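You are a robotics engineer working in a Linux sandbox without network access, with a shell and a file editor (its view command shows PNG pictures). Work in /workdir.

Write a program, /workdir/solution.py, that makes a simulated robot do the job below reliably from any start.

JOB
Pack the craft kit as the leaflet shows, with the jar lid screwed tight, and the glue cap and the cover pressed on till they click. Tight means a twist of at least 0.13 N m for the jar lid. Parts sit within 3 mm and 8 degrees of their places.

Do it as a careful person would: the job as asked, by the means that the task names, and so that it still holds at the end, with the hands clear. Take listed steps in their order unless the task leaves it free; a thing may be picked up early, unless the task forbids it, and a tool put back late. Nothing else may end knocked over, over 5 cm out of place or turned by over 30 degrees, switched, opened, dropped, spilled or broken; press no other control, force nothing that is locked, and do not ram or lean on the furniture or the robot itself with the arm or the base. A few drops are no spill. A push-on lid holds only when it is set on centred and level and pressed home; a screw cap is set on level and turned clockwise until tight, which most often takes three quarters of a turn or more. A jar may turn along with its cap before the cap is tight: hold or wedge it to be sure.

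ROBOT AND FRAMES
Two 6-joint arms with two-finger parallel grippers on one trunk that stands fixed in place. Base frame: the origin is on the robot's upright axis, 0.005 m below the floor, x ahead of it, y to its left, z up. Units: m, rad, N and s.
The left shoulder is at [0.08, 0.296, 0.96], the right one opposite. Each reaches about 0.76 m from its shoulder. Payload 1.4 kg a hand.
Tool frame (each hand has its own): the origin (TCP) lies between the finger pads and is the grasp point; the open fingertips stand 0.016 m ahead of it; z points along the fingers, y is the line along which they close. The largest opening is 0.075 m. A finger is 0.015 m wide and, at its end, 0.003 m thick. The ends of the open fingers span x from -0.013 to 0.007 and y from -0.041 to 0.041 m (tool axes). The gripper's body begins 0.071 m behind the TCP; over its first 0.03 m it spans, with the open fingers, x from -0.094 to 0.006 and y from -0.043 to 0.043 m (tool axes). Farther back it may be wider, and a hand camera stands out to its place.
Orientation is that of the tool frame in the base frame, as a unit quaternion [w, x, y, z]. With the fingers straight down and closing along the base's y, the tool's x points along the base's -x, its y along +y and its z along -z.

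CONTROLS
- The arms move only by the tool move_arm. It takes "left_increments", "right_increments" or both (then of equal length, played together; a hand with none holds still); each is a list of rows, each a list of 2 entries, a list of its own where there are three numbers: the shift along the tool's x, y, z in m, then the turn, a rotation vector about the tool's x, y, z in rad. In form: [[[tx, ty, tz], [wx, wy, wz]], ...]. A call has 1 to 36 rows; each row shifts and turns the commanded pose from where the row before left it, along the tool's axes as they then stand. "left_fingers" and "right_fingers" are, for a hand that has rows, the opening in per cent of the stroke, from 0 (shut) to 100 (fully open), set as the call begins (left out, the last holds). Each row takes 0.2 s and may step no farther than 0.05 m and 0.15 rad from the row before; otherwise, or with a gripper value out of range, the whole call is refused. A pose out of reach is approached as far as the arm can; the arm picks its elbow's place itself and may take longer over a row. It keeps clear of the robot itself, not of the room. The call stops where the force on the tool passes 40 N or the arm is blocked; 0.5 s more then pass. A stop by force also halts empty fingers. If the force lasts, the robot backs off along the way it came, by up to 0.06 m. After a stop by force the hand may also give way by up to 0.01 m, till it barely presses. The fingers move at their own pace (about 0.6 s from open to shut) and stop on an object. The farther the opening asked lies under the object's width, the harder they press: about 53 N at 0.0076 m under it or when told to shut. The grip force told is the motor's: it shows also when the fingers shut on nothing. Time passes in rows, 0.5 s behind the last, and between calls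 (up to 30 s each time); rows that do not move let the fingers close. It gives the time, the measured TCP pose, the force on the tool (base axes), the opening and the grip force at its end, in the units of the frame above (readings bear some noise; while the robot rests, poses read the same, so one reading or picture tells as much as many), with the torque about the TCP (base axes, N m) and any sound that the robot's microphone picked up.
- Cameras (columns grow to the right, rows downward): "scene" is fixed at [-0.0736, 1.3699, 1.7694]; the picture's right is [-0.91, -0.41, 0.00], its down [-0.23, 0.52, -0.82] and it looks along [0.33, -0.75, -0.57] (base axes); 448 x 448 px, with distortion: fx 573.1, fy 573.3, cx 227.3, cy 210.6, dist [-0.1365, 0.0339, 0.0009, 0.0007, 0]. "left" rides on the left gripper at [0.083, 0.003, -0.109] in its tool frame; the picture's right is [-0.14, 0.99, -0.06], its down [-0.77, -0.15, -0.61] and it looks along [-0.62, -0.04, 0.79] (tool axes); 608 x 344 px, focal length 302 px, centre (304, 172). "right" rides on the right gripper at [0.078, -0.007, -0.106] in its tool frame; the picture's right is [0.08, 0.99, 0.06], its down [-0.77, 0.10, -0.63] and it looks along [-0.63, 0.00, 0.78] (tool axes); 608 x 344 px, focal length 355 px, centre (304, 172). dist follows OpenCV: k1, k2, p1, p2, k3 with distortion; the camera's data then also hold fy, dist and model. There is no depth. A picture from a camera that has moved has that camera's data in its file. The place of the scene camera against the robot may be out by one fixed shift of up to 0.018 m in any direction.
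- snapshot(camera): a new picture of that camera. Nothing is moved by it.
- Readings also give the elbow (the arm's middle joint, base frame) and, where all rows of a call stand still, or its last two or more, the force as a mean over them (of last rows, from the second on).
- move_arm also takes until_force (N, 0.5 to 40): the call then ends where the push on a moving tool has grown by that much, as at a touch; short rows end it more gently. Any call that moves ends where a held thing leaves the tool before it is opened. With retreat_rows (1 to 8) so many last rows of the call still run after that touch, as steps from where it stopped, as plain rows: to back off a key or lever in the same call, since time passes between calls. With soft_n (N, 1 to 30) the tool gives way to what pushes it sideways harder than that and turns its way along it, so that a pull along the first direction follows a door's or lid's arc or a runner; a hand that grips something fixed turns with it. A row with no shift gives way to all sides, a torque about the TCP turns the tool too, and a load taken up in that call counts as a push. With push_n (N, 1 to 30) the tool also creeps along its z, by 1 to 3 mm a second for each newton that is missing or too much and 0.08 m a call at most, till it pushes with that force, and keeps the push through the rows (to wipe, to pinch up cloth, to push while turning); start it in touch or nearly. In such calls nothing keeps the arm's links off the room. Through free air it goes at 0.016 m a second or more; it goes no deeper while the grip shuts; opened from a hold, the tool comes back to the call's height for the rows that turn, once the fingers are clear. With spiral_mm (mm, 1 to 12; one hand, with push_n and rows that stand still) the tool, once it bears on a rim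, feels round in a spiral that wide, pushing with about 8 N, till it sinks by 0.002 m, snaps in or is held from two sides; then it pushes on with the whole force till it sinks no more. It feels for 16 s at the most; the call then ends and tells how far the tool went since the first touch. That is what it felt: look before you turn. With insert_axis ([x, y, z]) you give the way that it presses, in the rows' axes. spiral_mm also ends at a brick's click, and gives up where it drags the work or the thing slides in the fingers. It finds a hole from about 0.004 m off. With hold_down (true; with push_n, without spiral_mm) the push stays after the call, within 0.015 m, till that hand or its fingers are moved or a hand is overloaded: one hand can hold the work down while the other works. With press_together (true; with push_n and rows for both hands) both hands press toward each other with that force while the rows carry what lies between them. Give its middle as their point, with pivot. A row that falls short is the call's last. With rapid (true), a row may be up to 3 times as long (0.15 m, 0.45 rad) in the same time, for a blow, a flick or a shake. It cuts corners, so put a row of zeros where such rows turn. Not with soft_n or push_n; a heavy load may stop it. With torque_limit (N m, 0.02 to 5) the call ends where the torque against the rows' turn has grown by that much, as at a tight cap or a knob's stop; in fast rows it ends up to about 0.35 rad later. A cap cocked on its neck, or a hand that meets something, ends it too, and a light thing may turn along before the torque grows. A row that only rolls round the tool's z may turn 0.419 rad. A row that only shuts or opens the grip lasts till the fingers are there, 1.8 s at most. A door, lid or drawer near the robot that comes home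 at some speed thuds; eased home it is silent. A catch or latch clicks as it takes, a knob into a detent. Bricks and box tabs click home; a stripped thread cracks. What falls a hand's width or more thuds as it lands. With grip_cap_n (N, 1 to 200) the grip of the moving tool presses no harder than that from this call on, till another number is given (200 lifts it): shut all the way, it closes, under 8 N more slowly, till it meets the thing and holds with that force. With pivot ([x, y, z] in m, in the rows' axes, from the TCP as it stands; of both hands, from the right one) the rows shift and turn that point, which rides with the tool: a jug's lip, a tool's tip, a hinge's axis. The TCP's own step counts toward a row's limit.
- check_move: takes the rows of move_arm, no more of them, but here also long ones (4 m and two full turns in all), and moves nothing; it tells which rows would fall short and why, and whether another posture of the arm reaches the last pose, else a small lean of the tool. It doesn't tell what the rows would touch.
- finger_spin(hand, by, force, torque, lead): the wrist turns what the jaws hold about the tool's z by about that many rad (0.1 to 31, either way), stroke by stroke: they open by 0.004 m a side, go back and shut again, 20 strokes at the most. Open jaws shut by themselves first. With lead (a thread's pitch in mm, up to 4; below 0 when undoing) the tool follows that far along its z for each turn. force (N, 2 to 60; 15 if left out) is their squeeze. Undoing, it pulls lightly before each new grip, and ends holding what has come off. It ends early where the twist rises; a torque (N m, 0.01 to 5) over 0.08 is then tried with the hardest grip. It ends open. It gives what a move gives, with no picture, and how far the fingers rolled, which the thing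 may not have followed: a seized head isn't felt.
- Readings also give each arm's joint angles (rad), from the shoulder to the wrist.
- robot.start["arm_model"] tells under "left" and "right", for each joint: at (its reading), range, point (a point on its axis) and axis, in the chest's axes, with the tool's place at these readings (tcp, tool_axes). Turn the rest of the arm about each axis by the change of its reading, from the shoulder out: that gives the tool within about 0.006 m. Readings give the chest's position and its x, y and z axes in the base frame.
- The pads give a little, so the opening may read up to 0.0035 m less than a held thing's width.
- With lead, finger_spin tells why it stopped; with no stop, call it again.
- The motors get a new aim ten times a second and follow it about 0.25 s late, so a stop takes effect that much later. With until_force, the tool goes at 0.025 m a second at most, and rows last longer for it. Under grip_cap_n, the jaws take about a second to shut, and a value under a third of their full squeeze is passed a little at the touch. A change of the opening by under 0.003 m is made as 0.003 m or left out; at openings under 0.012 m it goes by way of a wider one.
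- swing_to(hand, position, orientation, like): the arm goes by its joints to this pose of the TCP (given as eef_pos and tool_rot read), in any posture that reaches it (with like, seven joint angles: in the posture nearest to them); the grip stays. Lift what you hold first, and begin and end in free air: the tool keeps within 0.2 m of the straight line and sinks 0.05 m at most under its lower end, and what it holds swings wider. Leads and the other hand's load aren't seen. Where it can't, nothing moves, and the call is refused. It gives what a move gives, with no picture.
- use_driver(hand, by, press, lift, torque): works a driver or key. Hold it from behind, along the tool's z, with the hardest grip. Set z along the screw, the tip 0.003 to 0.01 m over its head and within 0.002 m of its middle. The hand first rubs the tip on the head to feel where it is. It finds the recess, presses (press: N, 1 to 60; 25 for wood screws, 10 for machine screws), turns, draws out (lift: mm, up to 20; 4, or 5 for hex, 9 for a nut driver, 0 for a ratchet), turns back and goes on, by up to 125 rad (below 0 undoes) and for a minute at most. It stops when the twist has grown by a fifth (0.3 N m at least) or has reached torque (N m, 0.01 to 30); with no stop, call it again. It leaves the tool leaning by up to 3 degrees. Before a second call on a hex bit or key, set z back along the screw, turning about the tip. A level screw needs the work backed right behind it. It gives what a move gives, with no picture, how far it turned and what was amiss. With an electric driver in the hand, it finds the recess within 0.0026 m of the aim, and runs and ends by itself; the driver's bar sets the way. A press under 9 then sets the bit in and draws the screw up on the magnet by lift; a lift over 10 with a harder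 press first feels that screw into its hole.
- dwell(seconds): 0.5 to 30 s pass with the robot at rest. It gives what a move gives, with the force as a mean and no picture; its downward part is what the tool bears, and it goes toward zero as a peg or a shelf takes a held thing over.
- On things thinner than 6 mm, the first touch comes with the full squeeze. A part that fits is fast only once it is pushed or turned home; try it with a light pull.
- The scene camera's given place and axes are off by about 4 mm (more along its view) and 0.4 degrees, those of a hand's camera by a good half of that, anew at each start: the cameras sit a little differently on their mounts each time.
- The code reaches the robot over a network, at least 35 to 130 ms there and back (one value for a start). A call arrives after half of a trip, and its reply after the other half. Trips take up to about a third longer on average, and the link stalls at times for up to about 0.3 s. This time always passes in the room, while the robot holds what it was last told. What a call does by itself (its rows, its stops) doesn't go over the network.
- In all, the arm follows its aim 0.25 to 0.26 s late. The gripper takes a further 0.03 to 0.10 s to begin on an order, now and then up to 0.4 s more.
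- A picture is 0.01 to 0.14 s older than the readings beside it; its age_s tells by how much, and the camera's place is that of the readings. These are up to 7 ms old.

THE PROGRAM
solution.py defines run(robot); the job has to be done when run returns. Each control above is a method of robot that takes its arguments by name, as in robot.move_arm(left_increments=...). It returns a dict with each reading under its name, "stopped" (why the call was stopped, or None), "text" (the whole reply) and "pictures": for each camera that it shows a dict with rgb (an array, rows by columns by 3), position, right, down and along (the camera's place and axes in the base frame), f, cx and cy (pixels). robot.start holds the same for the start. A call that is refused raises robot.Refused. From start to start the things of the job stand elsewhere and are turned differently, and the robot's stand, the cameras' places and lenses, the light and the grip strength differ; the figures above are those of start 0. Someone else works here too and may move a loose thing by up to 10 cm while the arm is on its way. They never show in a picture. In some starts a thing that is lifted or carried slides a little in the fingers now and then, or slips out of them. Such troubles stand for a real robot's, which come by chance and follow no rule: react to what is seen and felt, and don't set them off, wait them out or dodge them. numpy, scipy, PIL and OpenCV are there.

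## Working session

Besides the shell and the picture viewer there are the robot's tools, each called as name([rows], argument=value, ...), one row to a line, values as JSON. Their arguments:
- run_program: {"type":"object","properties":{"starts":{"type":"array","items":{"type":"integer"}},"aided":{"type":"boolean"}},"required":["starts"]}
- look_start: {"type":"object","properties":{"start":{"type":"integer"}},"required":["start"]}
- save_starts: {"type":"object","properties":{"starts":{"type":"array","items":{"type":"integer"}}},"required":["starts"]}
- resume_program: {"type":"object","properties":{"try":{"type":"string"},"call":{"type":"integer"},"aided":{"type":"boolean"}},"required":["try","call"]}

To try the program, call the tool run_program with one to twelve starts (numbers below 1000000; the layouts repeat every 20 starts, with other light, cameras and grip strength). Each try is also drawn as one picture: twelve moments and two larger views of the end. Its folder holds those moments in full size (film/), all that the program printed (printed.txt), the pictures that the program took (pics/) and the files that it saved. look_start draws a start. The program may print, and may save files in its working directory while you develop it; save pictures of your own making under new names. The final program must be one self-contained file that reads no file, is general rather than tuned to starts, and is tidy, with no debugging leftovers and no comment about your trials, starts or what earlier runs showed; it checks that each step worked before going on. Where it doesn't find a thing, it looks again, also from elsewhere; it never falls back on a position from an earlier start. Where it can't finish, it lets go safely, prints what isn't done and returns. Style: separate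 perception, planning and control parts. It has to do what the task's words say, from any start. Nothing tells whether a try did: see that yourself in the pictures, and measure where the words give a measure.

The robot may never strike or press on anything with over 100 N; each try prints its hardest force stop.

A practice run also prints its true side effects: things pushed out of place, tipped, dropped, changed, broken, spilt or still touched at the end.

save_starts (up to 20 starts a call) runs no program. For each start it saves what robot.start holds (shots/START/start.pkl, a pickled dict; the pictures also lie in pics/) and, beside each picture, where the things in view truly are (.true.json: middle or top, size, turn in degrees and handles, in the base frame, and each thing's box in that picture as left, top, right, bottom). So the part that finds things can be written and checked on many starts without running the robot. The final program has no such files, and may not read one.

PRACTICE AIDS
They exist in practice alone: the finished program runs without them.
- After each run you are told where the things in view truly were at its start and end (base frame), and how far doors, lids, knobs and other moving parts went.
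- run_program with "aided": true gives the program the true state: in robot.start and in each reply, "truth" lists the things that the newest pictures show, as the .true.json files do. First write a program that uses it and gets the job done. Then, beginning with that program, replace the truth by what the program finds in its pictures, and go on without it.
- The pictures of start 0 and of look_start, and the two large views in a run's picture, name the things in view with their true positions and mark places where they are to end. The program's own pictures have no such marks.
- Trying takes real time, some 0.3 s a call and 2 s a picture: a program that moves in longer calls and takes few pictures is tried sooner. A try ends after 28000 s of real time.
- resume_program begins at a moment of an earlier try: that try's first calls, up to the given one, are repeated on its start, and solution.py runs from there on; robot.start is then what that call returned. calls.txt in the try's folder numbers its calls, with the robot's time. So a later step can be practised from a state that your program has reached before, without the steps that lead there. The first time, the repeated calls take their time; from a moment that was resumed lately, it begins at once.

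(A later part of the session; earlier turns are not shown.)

```bash
cd /workdir/dev && ./summ 028
```

```text
== 028_start104 moves 21 gauges 57 sunk 12
877:SETBACK the hand doesn't get to its place
1214:END [] cpu90
== 028_start111 moves 21 gauges 49 sunk 12
1147:END [] cpu83
== 028_start112 moves 13 gauges 39 sunk 9
630:SETBACK lost sight of the glue bottle or its seat
756: DOUBT glitter jar False TRUE [ 0.7 -0.6] z[ 0.6 40.6] tilt0 yaw204.0
763: DOUBT glitter jar False TRUE [ 0.7 -0.6] z[ 0.6 40.6] tilt0 yaw204.0
770: DOUBT glitter jar False TRUE [ 0.7 -0.6] z[ 0.6 40.6] tilt0 yaw204.0
777: DOUBT glitter jar False TRUE [ 0.7 -0.6] z[ 0.6 40.6] tilt0 yaw204.0
778:SETBACK the glitter jar isn't in its seat
784: DOUBT glitter jar False TRUE [ 0.7 -0.6] z[ 0.6 40.6] tilt0 yaw204.0
791: DOUBT glitter jar False TRUE [ 0.7 -0.6] z[ 0.6 40.6] tilt0 yaw204.0
799: DOUBT glitter jar False TRUE [ 0.7 -0.6] z[ 0.6 40.6] tilt0 yaw204.0
871:SETBACK the glitter jar doesn't show 12
878: DOUBT glitter jar False TRUE [ 0.7 -0.6] z[ 0.6 40.6] tilt0 yaw204.0
885: DOUBT glitter jar False TRUE [ 0.7 -0.6] z[ 0.6 40.6] tilt0 yaw204.0
893: DOUBT glitter jar False TRUE [ 0.7 -0.6] z[ 0.6 40.6] tilt0 yaw204.0
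965:SETBACK the glitter jar doesn't show 12
972: DOUBT glitter jar False TRUE [ 0.7 -0.6] z[ 0.6 40.6] tilt0 yaw204.0
979: DOUBT glitter jar False TRUE [ 0.7 -0.6] z[ 0.6 40.6] tilt0 yaw204.0
987: DOUBT glitter jar False TRUE [ 0.7 -0.6] z[ 0.6 40.6] tilt0 yaw204.0
1059:SETBACK the glitter jar doesn't show 12
1061:END ['glitter jar', 'glue cap', 'jar lid', 'cover'] cpu132
== 028_start113 moves 24 gauges 66 sunk 17
109:SETBACK the orange chalk has moved
231:SETBACK the grey chalk has moved
460:SETBACK the grey chalk doesn't go in
1260: DOUBT sticker roll None TRUE [-0.6  1.2] z[ 0.2 18.2] tilt0 yaw95.0
1331:END [] cpu90
== 028_start115 moves 22 gauges 46 sunk 12
639:SETBACK the glitter jar has moved
705:SETBACK the glue cap isn't where it was
1007: DOUBT jar lid None TRUE [-0.  -0.2] z[ 0.3 11.3] tilt0 yaw72.0
1074:END [] cpu81
== 028_start116 moves 22 gauges 48 sunk 12
1116: DOUBT orange chalk None TRUE [ 0.4 -0.7] z[ 0.1 15.1] tilt0 yaw0.0
1119: DOUBT yellow chalk False TRUE [ 0.1 -0.2] z[ 0.1 15.1] tilt0 yaw0.0
1209:END [] cpu85
== 028_start117 moves 18 gauges 44 sunk 12
48:SETBACK the orange chalk has moved
944:END [] cpu77
== 028_start119 moves 19 gauges 52 sunk 12
664:SETBACK the glitter jar has moved
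1104:END [] cpu91
```

```bash
cd /workdir; ls; ls dev; cd dev; ./ctx 028_start112 745,785 jar
```

```text
dev
pics
runs
shots
solution.py
src
start0
v
__pycache__
ba.pkl
ba.py
basefits.pkl
bias.py
build.py
calib.pkl
cols.pkl
cols.py
cover.py
crop2.py
crops.py
ctx
data.py
ed.py
fing.py
fit_b.py
fit_c.py
fit_e.py
fit_f.py
fit_p.py
fit_q.py
gz.py
hand.py
hist.py
hooks.py
kin.py
lay.py
layouts.pkl
leaf.py
lg
ls.py
models.py
mont.py
ortho.py
ov.py
rect.py
resume.txt
show.py
side.py
st.py
summ
t_find.py
t_fol.py
t_fol2.py
t_grip.py
t_jar.py
t_plan.py
t_seat.py
tips.py
vis.py
x_far.py
x_lid.py
x_play.py
x_res.py
x_stiff.py
x_thr.py
xlib.py
zoom.py
zoomp.py
 fit 123 glitter jar q0.54 c0.00 sh0.61 n144 [-0.5 0.1 0.5 0.1 -0.1 0. ]
 fit 123 glitter jar q0.55 c0.00 sh0.61 n144 [-0.5 0.1 0.5 0.1 -0. 0. ]
 gaugeS [-1.2 -0.3 0.7 0. -0.1 0. ] TRUE [ 0.7 -0.6] z[ 0.6 40.6] tilt0 yaw204.0
 #324 move r n5 t458.3 [422.5 -78. 788.5] F [ 0.9 -1. 4. ] Mz 0.06 o 0.0325 
 #325 move r n2 t459.4 [422.3 -77.7 788.5] F [-1.1 -1. 1.2] Mz 0.0 o 0.0427 
 #326 move r n10 t462.0 [423.1 -77.7 830.1] F [-0.5 -0.1 -1.3] Mz 0.04 o 0.0427 
 fit 124 glitter jar q0.58 c0.00 sh1.00 n230 [-1.5 -0.4 0.7 -0. 0.2 0. ]
 fit 124 glitter jar q0.57 c0.00 sh1.00 n230 [-1.1 -0.4 0.1 -0. 0. -0. ]
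 DOUBT glitter jar False TRUE [ 0.7 -0.6] z[ 0.6 40.6] tilt0 yaw204.0
 #328 move r n12 t465.5 [ 244.2 -270.9 1041.2] F [0.5 0. 1.4] Mz -0.03 o 0.0196 
 #329 move l n15 t469.2 [373.5 -88.5 940.4] F [ 0.7 -0.2 0.8] Mz 0.01 o 0.0035 
 fit 125 glitter jar q0.60 c0.00 sh1.00 n232 [-0.7 -0.6 -0.6 -1. -0.4 -0. ]
 fit 125 glitter jar q0.60 c0.00 sh1.00 n232 [-1.1 -0.4 -0. -0. -0. 0. ]
 DOUBT glitter jar False TRUE [ 0.7 -0.6] z[ 0.6 40.6] tilt0 yaw204.0
 #331 move l n15 t473.3 [ 246. 273.3 1040.2] F [ 2.2 -0.7 2.1] Mz 0.02 o 0.0196 
 #332 move r n21 t478.1 [ 420.2 -103.4 936.7] F [-2.8 -2.6 -1.2] Mz -0.04 o 0.0035 
 fit 126 glitter jar q0.50 c0.00 sh0.84 n198 [-0.9 -0. 0.3 0.8 0. 0. ]
 fit 126 glitter jar q0.50 c0.00 sh0.84 n199 [-0.9 -0.3 -0. 0. -0. 0. ]
 DOUBT glitter jar False TRUE [ 0.7 -0.6] z[ 0.6 40.6] tilt0 yaw204.0
 #334 move r n21 t483.4 [ 247.1 -272.4 1039.5] F [1.1 0.3 0. ] Mz 0.03 o 0.0206 
 #335 move l n13 t486.7 [350.9 -53.7 938.6] F [-3.6 4.9 -1.7] Mz -0.06 o 0.0032 
 fit 127 glitter jar q0.62 c0.03 sh0.97 n228 [-0.1 -0.7 -0.3 -0.8 -1.3 0. ]
 fit 127 glitter jar q0.61 c0.03 sh0.97 n226 [-0.7 -0.4 -0. -0. -0. 0. ]
 DOUBT glitter jar False TRUE [ 0.7 -0.6] z[ 0.6 40.6] tilt0 yaw204.0
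SETBACK the glitter jar isn't in its seat
 #337 move l n24 t492.6 [437.2 -25.8 935.8] F [ 3.4 -4.5 0.8] Mz -0.02 o 0.0032 
 fit 128 glitter jar q0.62 c0.00 sh1.00 n234 [ 0.1 1.1 0.5 1.7 -0.9 -0. ]
 fit 128 glitter jar q0.59 c0.00 sh1.00 n232 [-0.5 -0. 0. 0. -0. 0. ]
 DOUBT glitter jar False TRUE [ 0.7 -0.6] z[ 0.6 40.6] tilt0 yaw204.0
 FIND {'glitter jar': None}
```

```bash
cd /workdir/src; wc -l *; cat s6_control.py | head -420
```

```text
   163 s0_common.py
   123 s1_shapes.py
   131 s1b_kit.py
   183 s2_track.py
   103 s3_calib.py
   338 s4_find.py
   463 s5_plan.py
   489 s6_control.py
  1993 total
# ======================================================================================
# Control
# ======================================================================================

STILL = [[0, 0, 0], [0, 0, 0]]
DEAD_BAND = np.array([0.0003, 0.0025, 0.0009, 0.0026, 0.0034, 0.0037])  # how far each joint trails its aim
GUARD_FORCE = 22
HARDEST_GRIP = 200
TIGHT = 0.14
TIGHTENING = [(34, 0.17), (35, 0.16), (36, 0.15), (36, TIGHT)]  # push (N) and twist (N m), as the jar keeps slipping
SCREWING = (2.5, 22)  # rad; a lid that binds sooner, or still doesn't after that, hasn't caught the thread
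MOST_STEPS = 30


class Setback(Exception):
    """A step didn't work out. weight is how many further steps that uses up."""

    def __init__(self, reason, weight=2):
        super().__init__(reason)
        self.weight = weight


class Arms:
    """Motions of the two arms, in calibrated poses."""

    def __init__(self, robot, calibration):
        self.robot, self.calibration, self.readings = robot, calibration, robot.start
        self.slack = {hand: np.zeros(6) for hand in HANDS}
        self.push, self.clicked = 0.0, False

    def joints(self, hand):
        return backward(hand, tool_reading(self.readings, hand))

    def tool(self, hand):
        return self.calibration.tool_at(hand, self.joints(hand))

    def opening(self, hand):
        return self.readings[hand + "_opening"]

    def load(self, hand):
        return self.readings[hand + "_wrist_force"][2]

    def look(self, hand):
        return self.calibration.place(View(self.robot.snapshot(camera=hand)["pictures"][hand], self.readings, hand))

    def play(self, hand, rows, opening=None, **options):
        if opening is not None:
            options[hand + "_fingers"] = float(np.clip(100 * opening / FULL_OPENING, 0, 100))
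        for k in range(0, len(rows), 36):
            try:
                self.readings = self.robot.move_arm(**{hand + "_increments": rows[k:k + 36]}, **options)
            except self.robot.Refused as refusal:
                raise Setback(f"refused: {refusal}") from refusal
            self.clicked |= bool(re.search("^heard.*(snap|click)", self.readings["text"], re.MULTILINE))
            if self.readings["stopped"]:
                raise Setback(self.readings["stopped"])

    def squeeze(self, hand, force):
        self.play(hand, [STILL] * 3, 0, grip_cap_n=force)

    def _aim(self, hand, aims, rest, **options):
        steps = [inverse(a) @ b for a, b in itertools.pairwise(forward(hand, aims)[0])]
        self.play(hand, [[s[:3, 3].tolist(), rotvec(s).tolist()] for s in steps] + [STILL] * rest, **options)

    def follow(self, hand, path, pace=0.04, swing=0.135, rest=1, **options):
        """Runs through the postures at up to pace metres and swing radians a row, easing in and out."""
        path = np.vstack([np.linspace(a, b, 4) for a, b in itertools.pairwise(path)])
        twists = np.array([twist_between(a, b) for a, b in itertools.pairwise(forward(hand, path)[0])])
        gone = np.r_[0, np.cumsum(np.maximum(norm(twists[:, :3]) / pace, norm(twists[:, 3:]) / swing) + 1e-9)]
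        speeds = np.r_[0.3, 0.7, np.ones(int(gone[-1]) - 1), 0.7, 0.3] if gone[-1] > 1 else np.ones(1)
        stops = np.r_[0, np.cumsum(speeds)] * gone[-1] / speeds.sum()
        path = np.stack([np.interp(stops, gone, column) for column in path.T], -1)
        aims = [path[0] + self.slack[hand]]
        for before, joints in itertools.pairwise(path):
            self.slack[hand] = np.clip(self.slack[hand] + 4 * (joints - before), -DEAD_BAND, DEAD_BAND)
            aims.append(joints + self.slack[hand])
        self._aim(hand, aims + self.push * give(hand, path), rest, **options)

    def straight(self, hand, *targets, pace=0.015, **options):
        poses = [nudged(a, t * twist_between(a, b)) for a, b in itertools.pairwise([self.tool(hand), *targets])
                 for t in np.linspace(0, 1, 6)]
        path = self.calibration.joints_for(hand, np.array(poses))
        self.follow(hand, [self.joints(hand), *limited(path[1:] + self.joints(hand) - path[0])], pace, **options)

    def lift(self, hand, height, **options):
        self.straight(hand, shifted(self.tool(hand), UP * height), **options)

    def reach(self, hand, target, tolerance, **options):
        """Goes straight to a pose in free air and makes up for what the soft joints leave."""
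        for gain in (1, 0.8, 0.7, 0.6):
            self.straight(hand, nudged(self.tool(hand), gain * twist_between(self.tool(hand), target)), **options)
            miss = twist_between(self.tool(hand), target)
            if norm(miss[:3] * [1, 1, 0.6]) < tolerance and norm(miss[3:]) < 12 * tolerance:
                return
        if norm(miss[:3]) > 0.005:
            raise Setback("the hand doesn't get to its place")

    def turn(self, hand, centre, angle, **options):
        """Turns about the upright through a point of the tool; returns whether a torque limit ended that, and where."""
        start, stopped = self.tool(hand), False
        axis = frame(apply(start, centre))
        try:
            self.straight(hand, *(axis @ upright(0, 0, 0, share * angle) @ inverse(axis) @ start
                                  for share in np.linspace(0.1, 1, 10)), swing=0.1, **options)
        except Setback as stop:
            if "torque grew" not in str(stop):
                raise
            stopped = True
        return stopped, yaw_of(self.tool(hand) @ inverse(start))

    def bear(self, hand, force):
        """Presses straight down with this force on what the tool touches, or nearly touches."""
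        for _ in range(11):
            joints, change = self.joints(hand), np.clip(force - self.load(hand), -12, 7)
            if abs(change) < 2:
                break
            self._aim(hand, joints + np.outer(self.load(hand) + np.linspace(0, change, 3), give(hand, joints)), 3)
        self.push = force

    def ease(self, hand):
        if self.load(hand) > 5:
            self.bear(hand, 2.5)
        self.push = 0.0


class Packer:
    """Carries the leaflet's steps out."""

    def __init__(self, robot):
        self.scene = Scene()
        self.calibration, self.space = self.scene.calibration, Space(self.scene)
        self.planner, self.arms = Planner(self.scene, self.space), Arms(robot, self.calibration)
        self.working, self.given_up = None, set()
        self.screwed = 0.0

    # ---- getting about and looking

    def travel(self, hand, joints, opening=None, pace=0.045):
        if self.working not in (None, hand):
            self.park()
        scene, self.working = self.scene, hand
        load = scene.hull(scene.held, scene.in_hand) if scene.held else np.zeros((0, 3))
        path, short = self.space.route(hand, self.arms.joints(hand), limited(joints),
                                       self.arms.opening(hand) if opening is None else opening, load)
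        if short > 0.02:
            raise Setback("no clear way")
        self.arms.follow(hand, path, pace, rest=2, opening=opening)

    def park(self):
        if self.working:
            self.travel(self.working, parked(self.working), 0.02)
        self.working = None

    def begin(self):
        for hand in HANDS:
            measured = self.calibration.see_fingers(self.arms.look(hand))
            self.arms.follow(hand, [self.arms.joints(hand), parked(hand)], rest=2)
            if not measured:
                self.calibration.see_fingers(self.arms.look(hand))

    def look_from(self, hand, joints):
        self.travel(hand, joints, 0.003)
        return self.arms.look(hand)

    def observe(self, hand):
        """Looks, and returns the poses of the base and the loose parts that show."""
        view = self.arms.look(hand)
        base = self.scene.observe_base(view)
        return {BASE: None if base is None else level(base), **self.scene.observe_loose(view)}

    def survey(self):
        """Looks all over the table for the base and the missing parts."""
        scene = self.scene
        views = [self.look_from(hand, joints) for hand, joints in self.planner.lookouts()]
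        if not scene.base_found:
            scene.find_base(views)
        if not scene.base_found:
            raise Setback("the base doesn't show", 6)
        scene.find_parts([self.calibration.place(view) for view in views], scene.missing())
        self.space.learn()

    def search(self, part):
        """Looks for a part round where it was last."""
        place, views = self.scene.lost[part], []
        for hand, joints in self.planner.lookouts_on(place):
            views.append(self.look_from(hand, joints))
            base = self.scene.observe_base(views[-1])
            if base is not None and part not in FASTENED and self.scene.observe_seated(views[-1], part, base):
                return
            self.scene.find_parts(views, [part], around(place))
            if part in self.scene.loose:
                return

    def inspect(self, parts):
        """Makes sure that these parts sit in their seats."""
        scene, doubts = self.scene, dict.fromkeys(parts, 0)
        for hand, joints in self.planner.lookouts_on(self.calibration.base[:3, 3]):
            view = self.look_from(hand, joints)
            base = scene.observe_base(view)
            for part in list(doubts) if base is not None else ():
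                verdict = scene.observe_seated(view, part, base)
                doubts[part] += verdict is False
                if verdict:
                    del doubts[part]
            if not doubts:
                return
        wrong = [part for part, count in doubts.items() if count > 1]
        for part in wrong:
            scene.lose(part, scene.seat(part))
        if wrong:
            raise Setback(f"the {wrong[0].name} isn't in its seat")

    # ---- taking and leaving

    def locate(self, move):
        """Looks at the part that the hand is near, and returns its pose if that is still about as planned."""
        seen = self.observe(move.hand)
        if move.part in self.scene.seated and seen[BASE] is not None:
            seen[move.part] = self.scene.seat(move.part, seen[BASE])
        if seen.get(move.part) is None:
            self.scene.lose(move.part, move.start)
            raise Setback(f"the {move.part.name} isn't where it was")
        pose = turned_like(move.part, seen[move.part], move.start)
        change = twist_between(move.start, pose)
        if norm(change[:3]) > 0.012 or norm(change[3:]) > 0.15:
            raise Setback(f"the {move.part.name} has moved")
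        return pose

    def holds(self, move):
        """Whether anything is between the shut fingers; a part that has slid may hang by its neck."""
        return 0.005 < self.arms.opening(move.hand) < move.hold.width * self.scene.size + 0.006

    def grip(self, move):
        """Shuts the fingers on the part and returns its pose."""
        hand, arms = move.hand, self.arms
        standoff = self.planner.standoff(move.part, move.hold, move.start @ move.grasp)
        self.travel(hand, self.calibration.joints_for(hand, shifted(move.start @ move.grasp, standoff)),
                    self.planner.opening(move.hold))
        arms.reach(hand, shifted(self.locate(move) @ move.grasp, standoff - 0.008 * unit(standoff)), 0.0015)
        pose = self.locate(move)
        self.shut_on(move, pose)
        return pose

    def shut_on(self, move, pose):
        self.arms.reach(move.hand, pose @ move.grasp, 0.0012, pace=0.005, rest=2, until_force=GUARD_FORCE)
        self.arms.squeeze(move.hand, move.part.squeeze)
        if abs(self.arms.opening(move.hand) + 0.001 - move.hold.width * self.scene.size) > 0.0045:
            raise Setback(f"the fingers missed the {move.part.name}")

    def take(self, move):
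        """Grips the part, once more if the first grip is seen to be off, and lifts it."""
        scene, arms, hand = self.scene, self.arms, move.hand
        pose = self.grip(move)
        scene.observe_grip(arms.look(hand), move.part, pose, move.grasp)
        if norm((inverse(scene.in_hand) - move.grasp)[:3, 3] * [0.5, 0.5, 1]) > 0.0018 * (1 + (move.kind == "relay")):
            pose = arms.tool(hand) @ scene.in_hand
            arms.play(hand, [STILL] * 2, self.planner.opening(move.hold))
            self.shut_on(move, pose)
            scene.observe_grip(arms.look(hand), move.part, pose, move.grasp)
        arms.lift(hand, 0.025, pace=0.008, rest=2)
        scene.observe_held(arms.look(hand))

    def carry(self, move, height):
        """Brings the held part over its goal."""
        tool = shifted(move.goal, UP * height) @ inverse(self.scene.in_hand)
        self.travel(move.hand, self.calibration.joints_for(move.hand, tool), pace=0.03)
        if not self.holds(move):
            raise Setback(f"the {move.part.name} has slipped out")

    def let_go(self, move):
        arms, hand = self.arms, move.hand
        arms.ease(hand)
        self.scene.held = None
        arms.play(hand, [STILL] * 2, self.planner.opening(move.hold) - 0.006 * (move.kind == "seat"))
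        tool = arms.tool(hand)
        arms.straight(hand, shifted(tool, self.planner.standoff(move.part, move.hold, tool)), pace=0.008, rest=2)

    def set_down(self, move):
        arms, scene = self.arms, self.scene
        self.carry(move, 0.025)
        view = arms.look(move.hand)
        scene.observe_base(view)
        scene.observe_held(view)
        arms.reach(move.hand, shifted(move.goal, UP * 0.006) @ inverse(scene.in_hand), 0.0015, pace=0.005,
                   until_force=GUARD_FORCE)
        arms.straight(move.hand, shifted(move.goal, UP * -0.002) @ inverse(scene.in_hand), pace=0.003)
        scene.loose[move.part] = move.goal
        self.let_go(move)
        self.observe(move.hand)

    # ---- the kinds of move

    def relay(self, move):
        self.take(move)
        self.set_down(move)

    def slide(self, move):
        arms, hand, lift = self.arms, move.hand, UP * 0.002
        self.grip(move)
        try:
            arms.straight(hand, shifted(arms.tool(hand), lift), shifted(move.goal @ move.grasp, lift), pace=0.008)
        finally:
            self.calibration.loosen_base(0.01, arms.tool(hand) @ inverse(move.grasp))
        self.let_go(move)
        self.observe(hand)

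    def drag(self, move):
        arms, hand = self.arms, move.hand
        self.travel(hand, self.calibration.joints_for(hand, shifted(move.start @ move.grasp, UP * 0.025)), 0.0)
        tool, pull = self.locate(move) @ move.grasp, (move.goal - move.start)[:3, 3]
        arms.reach(hand, shifted(tool, UP * 0.003), 0.0015, pace=0.005)
        arms.bear(hand, 5)
        arms.straight(hand, shifted(arms.tool(hand), pull), pace=0.005)
        arms.ease(hand)
        arms.lift(hand, 0.04, pace=0.01, rest=2)
        self.scene.lose(move.part, move.goal)

    def seat(self, move):
        part, scene = move.part, self.scene
        self.take(move)
        self.insert(move)
        scene.seated[part] = scene.place(part)
        if part in (CAP, COVER):
            scene.fast.add(part)
        self.screwed = 0.0
        self.let_go(move)
        if part not in scene.fast:
            self.confirm(move)

    def screw(self, move):
        """One clockwise stroke on the lid.

        Once the lid binds, the hand bears down to hold the jar still. It has to meet the full twist twice, and then
        turns on a little.
        """
        arms, hand, pose = self.arms, move.hand, self.grip(move)
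        centre, left = (inverse(arms.tool(hand)) @ pose)[:3, 3] * [1, 0, 1], -yaw_of(inverse(move.start) @ move.goal)
        hard, tight = TIGHTENING[int(np.clip((self.screwed - 10) / 2, 0, len(TIGHTENING) - 1))]
        arms.squeeze(hand, HARDEST_GRIP)
        stops = 0
        for push, twist, most in ((14, 0.05, left), (hard, tight, left), (hard, TIGHT, 0.6), (hard, 0.22, 0.7)):
            arms.bear(hand, push)
            stopped, gone = arms.turn(hand, centre, -min(left, most), torque_limit=twist)
            stops, left, self.screwed = stops + stopped, left + gone, self.screwed - gone
            if not stopped or left < 0.6:
                break
        arms.ease(hand)
        if stops > 2 and self.screwed < SCREWING[0] or self.screwed > SCREWING[1]:
            arms.bear(hand, 14)
            arms.turn(hand, centre, -yaw_of(inverse(move.start) @ move.goal) - left + 0.3)
            arms.ease(hand)
            self.scene.unseat(LID)
            raise Setback("the lid hasn't caught the thread")
        if stops > 2 and self.scene.fingertips_over(arms.look(hand), LID) > -0.0015:
            self.scene.fast.add(LID)
        self.let_go(move)
        self.confirm(move)

    # ---- putting a part into its seat

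    def gauge(self, move, sunk=False):
        """Looks at the held part and its seat; returns the tool, the part and the seat as they appear."""
        scene, view = self.scene, self.arms.look(move.hand)
        base = scene.observe_base(view)
        rim_merges = move.part is COVER and (view.tool @ scene.in_hand)[2, 3] < self.calibration.table + 0.04
        if base is None or not (rim_merges or scene.observe_held(view, sunk) or sunk):
            raise Setback(f"lost sight of the {move.part.name} or its seat")
        pose = view.tool @ scene.in_hand
        seat = turned_like(move.part, scene.seat(move.part, base), pose)
        if norm((seat - move.goal)[:3, 3]) > 0.02:
            raise Setback("the base has moved")
        return view.tool, pose, seat

    def line_up(self, move, offset, tolerance):
        """Corrects by sight till the part hangs level at this offset from its seat; returns its height over it."""
        for attempt in range(7):
            tool, pose, seat = self.gauge(move)
            target, rim = shifted(seat, offset), move.part.shape.rim * self.scene.size
            misses = apply(target, rim) - apply(pose, rim)
            if norm(misses * [1, 1, 0.45]).max() < tolerance * (1 + 0.15 * attempt):
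                return (pose - seat)[2, 3]
            self.arms.reach(move.hand, target @ inverse(pose) @ tool, tolerance, pace=0.005, until_force=GUARD_FORCE)
        raise Setback(f"the {move.part.name} can't be lined up")

    def insert(self, move):
        """Lowers the part into its seat. Further attempts aim off along the line of sight, the least sure direction."""
        part, hand, arms = move.part, move.hand, self.arms
        entry, rest = part.entry * self.scene.size, {LID: 0.0045, CAP: 0.0015, COVER: 0.002}.get(part, 0)
        self.carry(move, 0.075 if part is COVER else entry + 0.02)
        for aside in (0, 0, 0.0015, -0.0015):
            if part is COVER:
                self.line_up(move, UP * 0.072, 0.003)
            ahead = unit(np.cross(arms.tool(hand)[:3, 1], UP))
            height = self.line_up(move, UP * (entry + 0.003) + aside * ahead, 0.0011 if part is COVER else 0.0008)
            arms.lift(hand, rest - height - 0.002, pace=0.003, rest=2)
            self.calibration.loosen_base(0.001)
            _, pose, seat = self.gauge(move, sunk=True)
            heights = apply(inverse(seat) @ pose, part.shape.rim * self.scene.size)[:, 2] - rest
            sunk = heights.max() < 0.66 * min(entry, 0.011) and np.ptp(heights) < 0.45 * entry
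            if sunk and (part not in (CAP, COVER) or self.press_home(move)):
                return
            arms.ease(hand)
            arms.lift(hand, entry + 0.004, pace=0.006)
        raise Setback(f"the {part.name} doesn't go in")

    def press_home(self, move):
        """Presses harder and harder till there is a click; returns whether there was one."""
        for force in (6, 12, 18, 24, 29, 33):
            if not self.arms.clicked:
                if force > 0.6 * move.part.squeeze:
                    self.arms.squeeze(move.hand, force / 0.6)
                self.arms.bear(move.hand, force)
        return self.arms.clicked

    def confirm(self, move):
        view = self.arms.look(move.hand)
        base = self.scene.observe_base(view)
        if base is None or not self.scene.observe_seated(view, move.part, base):
            self.inspect([move.part])
```

```bash
cd /workdir/src; sed -n 420,500p s6_control.py; cat s4_find.py
```

```text
    # ---- the job

    def execute(self, move):
        self.arms.clicked = False
        try:
            getattr(self, move.kind)(move)
        except Setback:
            self.planner.failures.append((move.hand, (move.goal if self.scene.held else move.start) @ move.grasp))
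            self.recover(move)
            raise

    def recover(self, move):
        """Leaves the hand empty and raised; a part that it still holds goes back to where it was taken."""
        scene, arms, hand = self.scene, self.arms, move.hand
        arms.ease(hand)
        if scene.held and self.holds(move):
            try:
                arms.lift(hand, 0.07 if move.part is COVER else 0.03, pace=0.008)
                return self.set_down(move._replace(kind="relay", goal=move.start))
            except Setback as setback:
                print(setback)
        if scene.held:
            scene.lose(move.part, arms.tool(hand))
        if self.working == hand:
            arms.play(hand, [STILL] * 2, self.planner.opening(move.hold) if move.hold else 0)
            arms.lift(hand, 0.04, pace=0.01)

    def step(self, part):
        """Does the next thing that this part needs."""
        scene = self.scene
        if scene.base_found:
            for other in scene.missing():
                if other in scene.lost and (other is part or other not in self.given_up):
                    self.search(other)
        for _ in range(2):
            if not scene.base_found or part in scene.missing() or set(scene.missing()) - self.given_up:
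                self.survey()
        self.given_up = set(scene.missing())
        if part in self.given_up:
            raise Setback(f"the {part.name} doesn't show", 12)
        move = self.planner.next_move(part)
        if not move:
            self.survey()
            raise Setback(f"no way to get at the {part.name}", 10)
        if part is COVER and move.kind == "seat":
            self.inspect([other for other in scene.seated if other not in CARRIER.values()])
        self.execute(move)

    def pack(self):
        self.begin()
        budget = dict.fromkeys(PARTS, MOST_STEPS)
        while (undone := self.scene.undone()) and budget[undone[0]] > 0:
            try:
                budget[undone[0]] -= 1
                self.step(undone[0])
            except Setback as setback:
                budget[undone[0]] -= setback.weight
                print(setback)
        self.park()


def run(robot):
    packer = Packer(robot)
    try:
        packer.pack()
    except Setback as setback:
        print(setback)
    undone = packer.scene.undone()
    print("Not done: " + ", ".join(part.name for part in undone) if undone else "The kit is packed.")
ON_TABLE = [0.005, 0.005, 0.0012, 0.004, 0.004, 0.1]
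ASKEW = [0.005, 0.005, 0.004, 0.08, 0.08, 0.1]
FIRM_IN_HAND = [0.003, 0.0006, 0.003, 0.006, 0.003, 0.015]
SLID_IN_HAND = [0.004, 0.0006, 0.004, 0.015, 0.1, 0.02]
IN_SEAT = [0.001, 0.001, 0.003, 0.06, 0.06, 0.03]
LEVEL_IN_SEAT = [0.0008, 0.0008, 0.0002, 0.002, 0.002, 0.02]
WORK_AREA = np.array([[0.1, -0.7], [0.9, 0.7]])


def table_grid(area, step, z):
    x, y = np.meshgrid(*(np.arange(low, high, step) for low, high in area.T), indexing="ij")
    return np.stack([x, y, z + 0 * x], -1)


def around(place):
    return place[:2] + np.array([[-0.15], [0.15]])


def posed(points, places, yaws):
    """The points of a part, for each of many places and turns."""
    return places[:, None] + points @ turns(2, -yaws)


def facing(view, places):
    away = view.camera[:3, 3] - places
    return np.arctan2(away[:, 1], away[:, 0])


def colour_score(view, patches, size, places, yaws, mask):
    """From 0 to 1 for each place: whether the patches that show have their colours."""
    score = np.ones(len(places))
    for colour, points in patches:
        pixels = view.pixels(posed(points * size, places, yaws))
        shows = view.within(pixels, mask)
        score *= ((view.likeness(colour, pixels) * shows).sum(1) + 0.06) / (shows.sum(1) + 0.1)
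    return score


def candidates(view, part, size, table, area, count):
    """The poses on the table at which colours and edges most suggest the part."""
    places = table_grid(area, 0.005 if part is COVER else 0.0025, table).reshape(-1, 3)
    pixels = view.pixels(places + UP * part.patches[0][1][0, 2] * size)
    busy = cv2.dilate((norm(view.edge_field) > 0.15).astype(np.uint8), np.ones((61, 61), np.uint8)) & view.free
    places = places[view.within(pixels, busy) & (norm(places - view.camera[:3, 3]) < 0.7)]
    yaws = facing(view, places)
    keep = colour_score(view, part.patches[:1], size, places, yaws, view.free) > 0.4
    places, yaws = places[keep], yaws[keep]
    if part.period:
        steps = np.arange(0, part.period, 0.07 if part is COVER else 0.175)
        places, yaws = np.repeat(places, len(steps), 0), np.tile(steps, len(places))
    score = np.ones(len(places))
    for patch in part.patches[::-1]:
        score = score * colour_score(view, [patch], size, places, yaws, view.free)
        places, yaws, score = places[score > 0.15], yaws[score > 0.15], score[score > 0.15]
    marks = part.shape.edges(np.array([0 if part.period else 250, 0, 350.0]))
    marks = marks[::len(marks) // 40 + 1]
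    pixels, normals = view.edge_pixels(posed(marks[:, :3] * size, places, yaws), posed(marks[:, 3:6], 0 * places, yaws))
    score = np.sqrt(score) * (sample(view.edge_field, pixels) * doubled(normals)).sum(2).mean(1)
    poses = []
    while len(poses) < count and score.max(initial=0) > 0.05:
        best = score.argmax()
        poses.append(upright(*places[best], yaws[best]))
        score[norm(places - places[best]) < 0.006] = 0
    return poses


class Sighting(Fit):
    """A fit of a part, scored by its edges and its colours."""

    def __init__(self, view, part, size, guess, leeway=ON_TABLE, hidden_by=(), search=0, axes=np.eye(3), group=None):
        leeway = np.r_[leeway[:5], leeway[5] if part.period else 1e-3]
        super().__init__(view, group or part.shape, size, guess, leeway, hidden_by, search, axes=axes)
        place, eye = self.pose[None, :3, 3], apply(inverse(self.pose), view.camera[:3, 3]) / size
        turn = rot(UP * (0 if part.period else facing(view, place)[0] - yaw_of(self.pose)))
        neighbours = Group(group.members[1:] if group else [])
        patches = [(colour, points[neighbours.shows(points @ turn.T, eye)] @ (self.pose[:3, :3] @ turn).T)
                   for colour, points in part.patches]
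        self.colours = colour_score(view, patches, size, place, np.zeros(1), self.mask)[0]
        self.score = self.quality * self.colours**0.3


def base_candidates(view, size, table):
    """Poses at which the base would cover the most teal and the least of anything else."""
    cell = 0.005
    places = table_grid(WORK_AREA, cell, table + 0.012)
    pixels = view.pixels(places)
    evidence = ((2 * view.likeness("teal", pixels) - 1) * view.within(pixels, view.free)).astype(np.float32)
    offsets, found = table_grid(np.array([[-30, -30], [30.5, 30.5]]) * cell, cell, 0) / size, []
    for yaw in np.arange(0, np.pi, 0.087):
        x, y, _ = np.moveaxis(offsets @ rot(UP * yaw), -1, 0)
        distance = outline_distance(x, y, *BASE.shape.outline)
        score = cv2.filter2D(evidence, -1, (distance < 0) * 1.0)
        score -= cv2.filter2D(np.maximum(evidence, 0), -1, (distance > 3) * 1.0)
        found.append((score.max() / (distance < 0).sum(), *places.reshape(-1, 3)[score.argmax(), :2], yaw))
    share, x, y, yaw = max(found)
    return share, [upright(x, y, table, yaw + flip) for flip in (0, np.pi)]


class Scene:
    """Where everything is believed to be."""

    SEEN = 0.42

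    def __init__(self):
        self.calibration = Calibration()
        self.loose = {}
        self.seated = {}
        self.fast = set()
        self.lost = {}
        self.held, self.in_hand = None, None
        self.base_found = False

    @property
    def size(self):
        return self.calibration.size

    def seat(self, part, base=None):
        return (self.calibration.base if base is None else base) @ frame(self.place(part) * self.size)

    def place(self, part):
        """Where the part sits in the base, or is to; cap and lid go where their bottle and jar were seen."""
        under = self.seated.get(CARRIER.get(part), part.seat)
        return self.seated.get(part, np.r_[under[:2], part.seat[2]])

    def in_kit(self, part):
        """The part's shape among what is seated. The base counts the edges of the seated parts as its own."""
        others = [other for other in (BASE, *self.seated) if other not in (part, COVER)]
        return Group([(part.shape, np.zeros(3), 1)] +
                     [(other.shape, self.place(other) - self.place(part), 3 * (part is BASE)) for other in others])

    def poses(self):
        return {BASE: self.calibration.base, **{part: self.seat(part) for part in self.seated}, **self.loose}

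    def missing(self):
        return [part for part in PARTS if part not in self.loose and part not in self.seated]

    def undone(self):
        return [part for part in PARTS if part not in (self.fast if part in FASTENED else self.seated)]

    def unseat(self, part):
        self.loose[part] = self.seat(part)
        del self.seated[part]

    def lose(self, part, pose):
        """Notes that the part has gone from about this pose."""
        self.lost[part] = np.r_[pose[:2, 3], self.calibration.table]
        self.loose.pop(part, None)
        self.seated.pop(part, None)
        self.fast.discard(part)
        self.held = None if part is self.held else self.held
        self.base_found &= part is not BASE

    def hull(self, part, pose):
        return apply(pose, part.shape.hull * self.size)

    def in_front(self, view, part, pose):
        """Hulls of the opaque things that may hide this one."""
        reach = norm((pose - view.camera)[:2, 3]) + (0.15 if part in (BASE, COVER) else -0.015)
        poses = self.loose if part is BASE or part in self.seated else self.poses()
        poses = {other: at for other, at in poses.items() if norm((at - view.camera)[:2, 3]) < reach}
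        if self.held:
            poses[self.held] = view.tool @ self.in_hand
        hulls = [self.hull(other, at) for other, at in poses.items() if other not in (part, BASE, COVER)]
        return [hull for hull in hulls if apply(inverse(view.camera), hull)[:, 2].min() > 0.01]

    def on_base(self, pose):
        return outline_distance(*apply(inverse(self.calibration.base), pose[:3, 3])[:2] / self.size,
                                *BASE.shape.outline) < 0

    def flat(self, pose):
        """Whether a part at this pose stands on the bare table."""
        return tilt_of(pose) < 0.035 and pose[2, 3] < self.calibration.table + 0.012 and not self.on_base(pose)

    def settled(self, pose):
        return upright(*pose[:2, 3], self.calibration.table, yaw_of(pose)) if self.flat(pose) else pose

    def sight(self, view, part, pose, search, hidden_by=()):
        leeway = np.multiply(ON_TABLE if self.flat(pose) else ASKEW, [1, 1, 1 + 2 * (part is COVER), 1, 1, 1])
        return Sighting(view, part, self.size, pose, leeway, hidden_by, search)

    def find_base(self, views):
        """Finds the base with no idea of where it is, and calibrates the arms on it."""
        calibration, wide = self.calibration, [0.02] * 3 + [0.06] * 3
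        leads = [(*base_candidates(calibration.place(view), self.size, calibration.table), view) for view in views]
        fits = [Fit(view, BASE.shape, self.size, pose, wide, search=16, spread=5)
                for _, poses, view in sorted(leads, key=lambda lead: -lead[0])[:5] for pose in poses]
        fits = [Fit(fit.view, BASE.shape, self.size, fit.pose, wide, search=6) for fit in fits]
        best = max(fits, key=lambda fit: fit.quality * min(fit.share / 0.6, 1))
        if best.quality < 0.58 or best.share < 0.4:
            return
        calibration.loosen_base(0.1, best.pose)
        self.base_found = calibration.see_base(best.view, best)
        for *_, view in sorted(leads, key=lambda lead: -lead[0]):
            if view is not best.view:
                fit = Fit(calibration.place(view), BASE.shape, self.size, calibration.base, wide, search=56, spread=5)
                fit = Fit(view, BASE.shape, self.size, fit.pose, wide, search=6)
                if fit.share > 0.3 and fit.quality > 0.85 * best.quality:
                    calibration.see_base(view, fit)

    def find_parts(self, views, parts, area=WORK_AREA):
        """Looks for these parts; each gets the free place that the views agree on most."""
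        claims = []
        for part in parts:
            self.loose.pop(part, None)
        for part in parts:
            leads = [self.sight(view, part, pose, 10 * (part is COVER))
                     for view in views for pose in self._guesses(view, part, area)]
            leads = sorted((s for s in leads if s.score > self.SEEN and s.share > 0.4), key=lambda s: -s.score * s.share)
            for _ in range(6):
                if not leads:
                    break
                pose = self.settled(leads[0].pose)
                leads = [s for s in leads if norm((s.pose - pose)[:2, 3]) > 0.008]
                checks = [self.sight(view, part, pose, 6) for view in views]
                claims.append((sum(max(s.score - 0.35, -0.15) * s.share**2 for s in checks), part, pose))
        for evidence, part, pose in sorted(claims, key=lambda claim: -claim[0]):
            if evidence > 0.05 and part not in self.loose and not self._taken(part, pose):
                self.loose[part] = pose

    def _guesses(self, view, part, area):
        """Likely poses on the table; for a part that has been lost, also on the base and askew in its seat."""
        table = self.calibration.table
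        poses = [pose for pose in candidates(view, part, self.size, table, area, 3) if not self.on_base(pose)]
        if part in self.lost:
            raised = candidates(view, part, self.size, table + 15 * self.size, area, 3)
            if part is COVER:
                return poses + [Fit(view, HANDLE, self.size, pose, [0.03] * 3 + [0.2] * 3, search=10).pose
                                for pose in raised]
            poses += filter(self.on_base, raised)
            poses += [shifted(self.seat(part), UP * part.entry * self.size * share) for share in (0, 0.5, 1)]
        return poses

    def _taken(self, part, pose):
        return any(outline_distance(*apply(inverse(at), pose[:3, 3])[:2] / self.size, *other.shape.outline) < 2
                   for other, at in self.poses().items() if other not in (BASE, CARRIER.get(part)) and part is not COVER)

    def observe_base(self, view):
        """Follows the base and returns its pose as it appears in this view, or None if it doesn't."""
        calibration, leeway = self.calibration, [0.01, 0.01, 0.003, 0.007, 0.007, 0.04]
        shape = self.in_kit(BASE)
        hidden_by = self.in_front(calibration.place(view), BASE, calibration.base)
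        fit = Fit(view, shape, self.size, calibration.base, leeway, hidden_by, search=16)
        if fit.count < 120:
            return None
        if fit.quality < (0.42 if self.held is COVER or COVER in self.seated else 0.55):
            fits = [fit] + [Fit(view, shape, self.size, pose, leeway, hidden_by, search=30, spread=5)
                            for pose in (calibration.base, *base_candidates(view, self.size, calibration.table)[1])]
            margins = [fit.quality - (0.43 if norm((fit.pose - calibration.base)[:3, 3]) < 0.015 else
                                      0.6 if fit.count > 250 else 1) for fit in fits]
            fit, self.base_found = fits[np.argmax(margins)], max(margins) > 0
            if not self.base_found:
                return None
        self.base_found, seen = True, inverse(view.camera) @ fit.pose
        if not calibration.see_base(view, fit, gate=25):
            calibration.loosen_base(0.02, fit.pose)
            calibration.see_base(view, fit)
        return calibration.place(view).camera @ frame(seen[:3, 3] * self.size / fit.size, seen[:3, :3])

    def _sight_held(self, view, guess, leeway, search, group=None, part=None):
        closing = view.tool[:3, 1]
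        ahead = unit(np.cross(closing, UP))
        axes = np.c_[ahead, closing, np.cross(ahead, closing)]
        return Sighting(view, part or self.held, self.size, guess, leeway, (), search, axes, group)

    def observe_grip(self, view, part, pose, grasp):
        """Measures how a part that hasn't been lifted yet sits in the shut fingers."""
        self.loose.pop(part, None)
        self.held = part
        play = twist_between(inverse(grasp), inverse(view.tool) @ pose) * [1, 0, 1, 0, 1, 0]
        self.in_hand = nudged(inverse(grasp), play)
        sighting = self._sight_held(view, view.tool @ self.in_hand, FIRM_IN_HAND, 20)
        for _ in range(2):
            sighting = self._sight_held(view, sighting.pose, FIRM_IN_HAND, 0)
        if sighting.quality > self.SEEN:
            self.in_hand = inverse(view.tool) @ sighting.pose

    def observe_held(self, view, sunk=False):
        """Follows the part, which may have slid in the fingers; returns whether it was seen there."""
        guess = view.tool @ self.in_hand
        turned, group = turned_like(self.held, guess, self.seat(self.held)), self.in_kit(self.held) if sunk else None
        best = self._sight_held(view, turned, SLID_IN_HAND, 14, group)
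        if best.quality > 0.48 and best.departure() < 1.5:
            best = self._sight_held(view, turned, FIRM_IN_HAND, 0, group)
        else:
            slides = [nudged(turned, np.r_[-UP * drop, view.tool[:3, 1] * pitch])
                      for drop in (0, 0.007, 0.014, 0.021)[:1 if sunk else 4] for pitch in (0, -0.2, 0.2)]
            best = max([best] + [self._sight_held(view, pose, SLID_IN_HAND, 14, group) for pose in slides],
                       key=lambda s: s.quality * s.count / (s.count + 15) - 0.3 * norm(twist_between(turned, s.pose)[3:]))
            best = self._sight_held(view, best.pose, SLID_IN_HAND, 0, group)
            unturned = self._sight_held(view, frame(best.pose[:3, 3], turned[:3, :3]), FIRM_IN_HAND, 0, group)
            best = unturned if unturned.quality > best.quality - 0.025 else best
        if best.quality > self.SEEN:
            self.in_hand = inverse(view.tool) @ best.pose @ inverse(turned) @ guess
        return best.quality > self.SEEN

    def fingertips_over(self, view, part):
        """How far over the foot of the upright part between them the fingertips are."""
        guesses = [level(view.tool @ frame((PAD[0], 0, TIP + height))) for height in np.arange(-0.024, 0.007, 0.006)]
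        best = max((self._sight_held(view, guess, FIRM_IN_HAND, 8, part=part) for guess in guesses),
                   key=lambda s: s.quality * s.count / (s.count + 15))
        return (inverse(view.tool) @ best.pose)[2, 3] - TIP

    def observe_seated(self, view, part, base):
        """Whether the part is seen in its seat; None if this view can't tell."""
        seat, group = base @ frame(part.seat * self.size), self.in_kit(part)
        hidden_by = self.in_front(view, part, seat)
        free = Sighting(view, part, self.size, seat, IN_SEAT, hidden_by, 12, group=group)
        if free.share < 0.4 or free.count < 25:
            return None
        flush, off = Sighting(view, part, self.size, seat, LEVEL_IN_SEAT, hidden_by, group=group), inverse(seat) @ free.pose
        highest = 0.0055 if part is LID and part not in self.fast else 0.0025
        askew = norm(off[:2, 3]) > 0.0028 or not -0.0035 < off[2, 3] < highest or tilt_of(off) > 0.09
        best = flush if askew else free
        if best.quality < max(free.quality - 0.05, self.SEEN) or best.score < (0.14 if best.quality > 0.65 else 0.22):
            return False
        if part not in FASTENED:
            off = inverse(seat) @ flush.pose
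            self.seated[part] = part.seat + np.r_[np.clip(off[:2, 3] / self.size, -0.8, 0.8), 0]
        return True

    def observe_loose(self, view):
        """Follows the loose parts, looks round for those that are gone, and returns the poses of the ones seen."""
        seen, gone = {}, []
        for part, pose in list(self.loose.items()):
            distance = norm(apply(pose, UP * part.shape.height * self.size) - view.camera[:3, 3])
            if distance < 0.45:
                sighting = self.sight(view, part, pose, 5 // max(distance, 0.14), self.in_front(view, part, pose))
                if (sighting.share > 0.3 or sighting.count > 60) and (sighting.score > self.SEEN or sighting.quality > 0.51):
                    self.loose[part] = self.settled(sighting.pose)
                    seen[part] = level(sighting.pose) if self.flat(sighting.pose) else sighting.pose
                elif sighting.share > 0.6 and sighting.score < 0.25 and sighting.quality < self.SEEN and distance < 0.35:
                    self.lose(part, pose)
                    gone.append(part)
        for part in gone:
            self.find_parts([view], [part], around(self.lost[part]))
        return seen | {part: self.loose[part] for part in gone if part in self.loose}
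```

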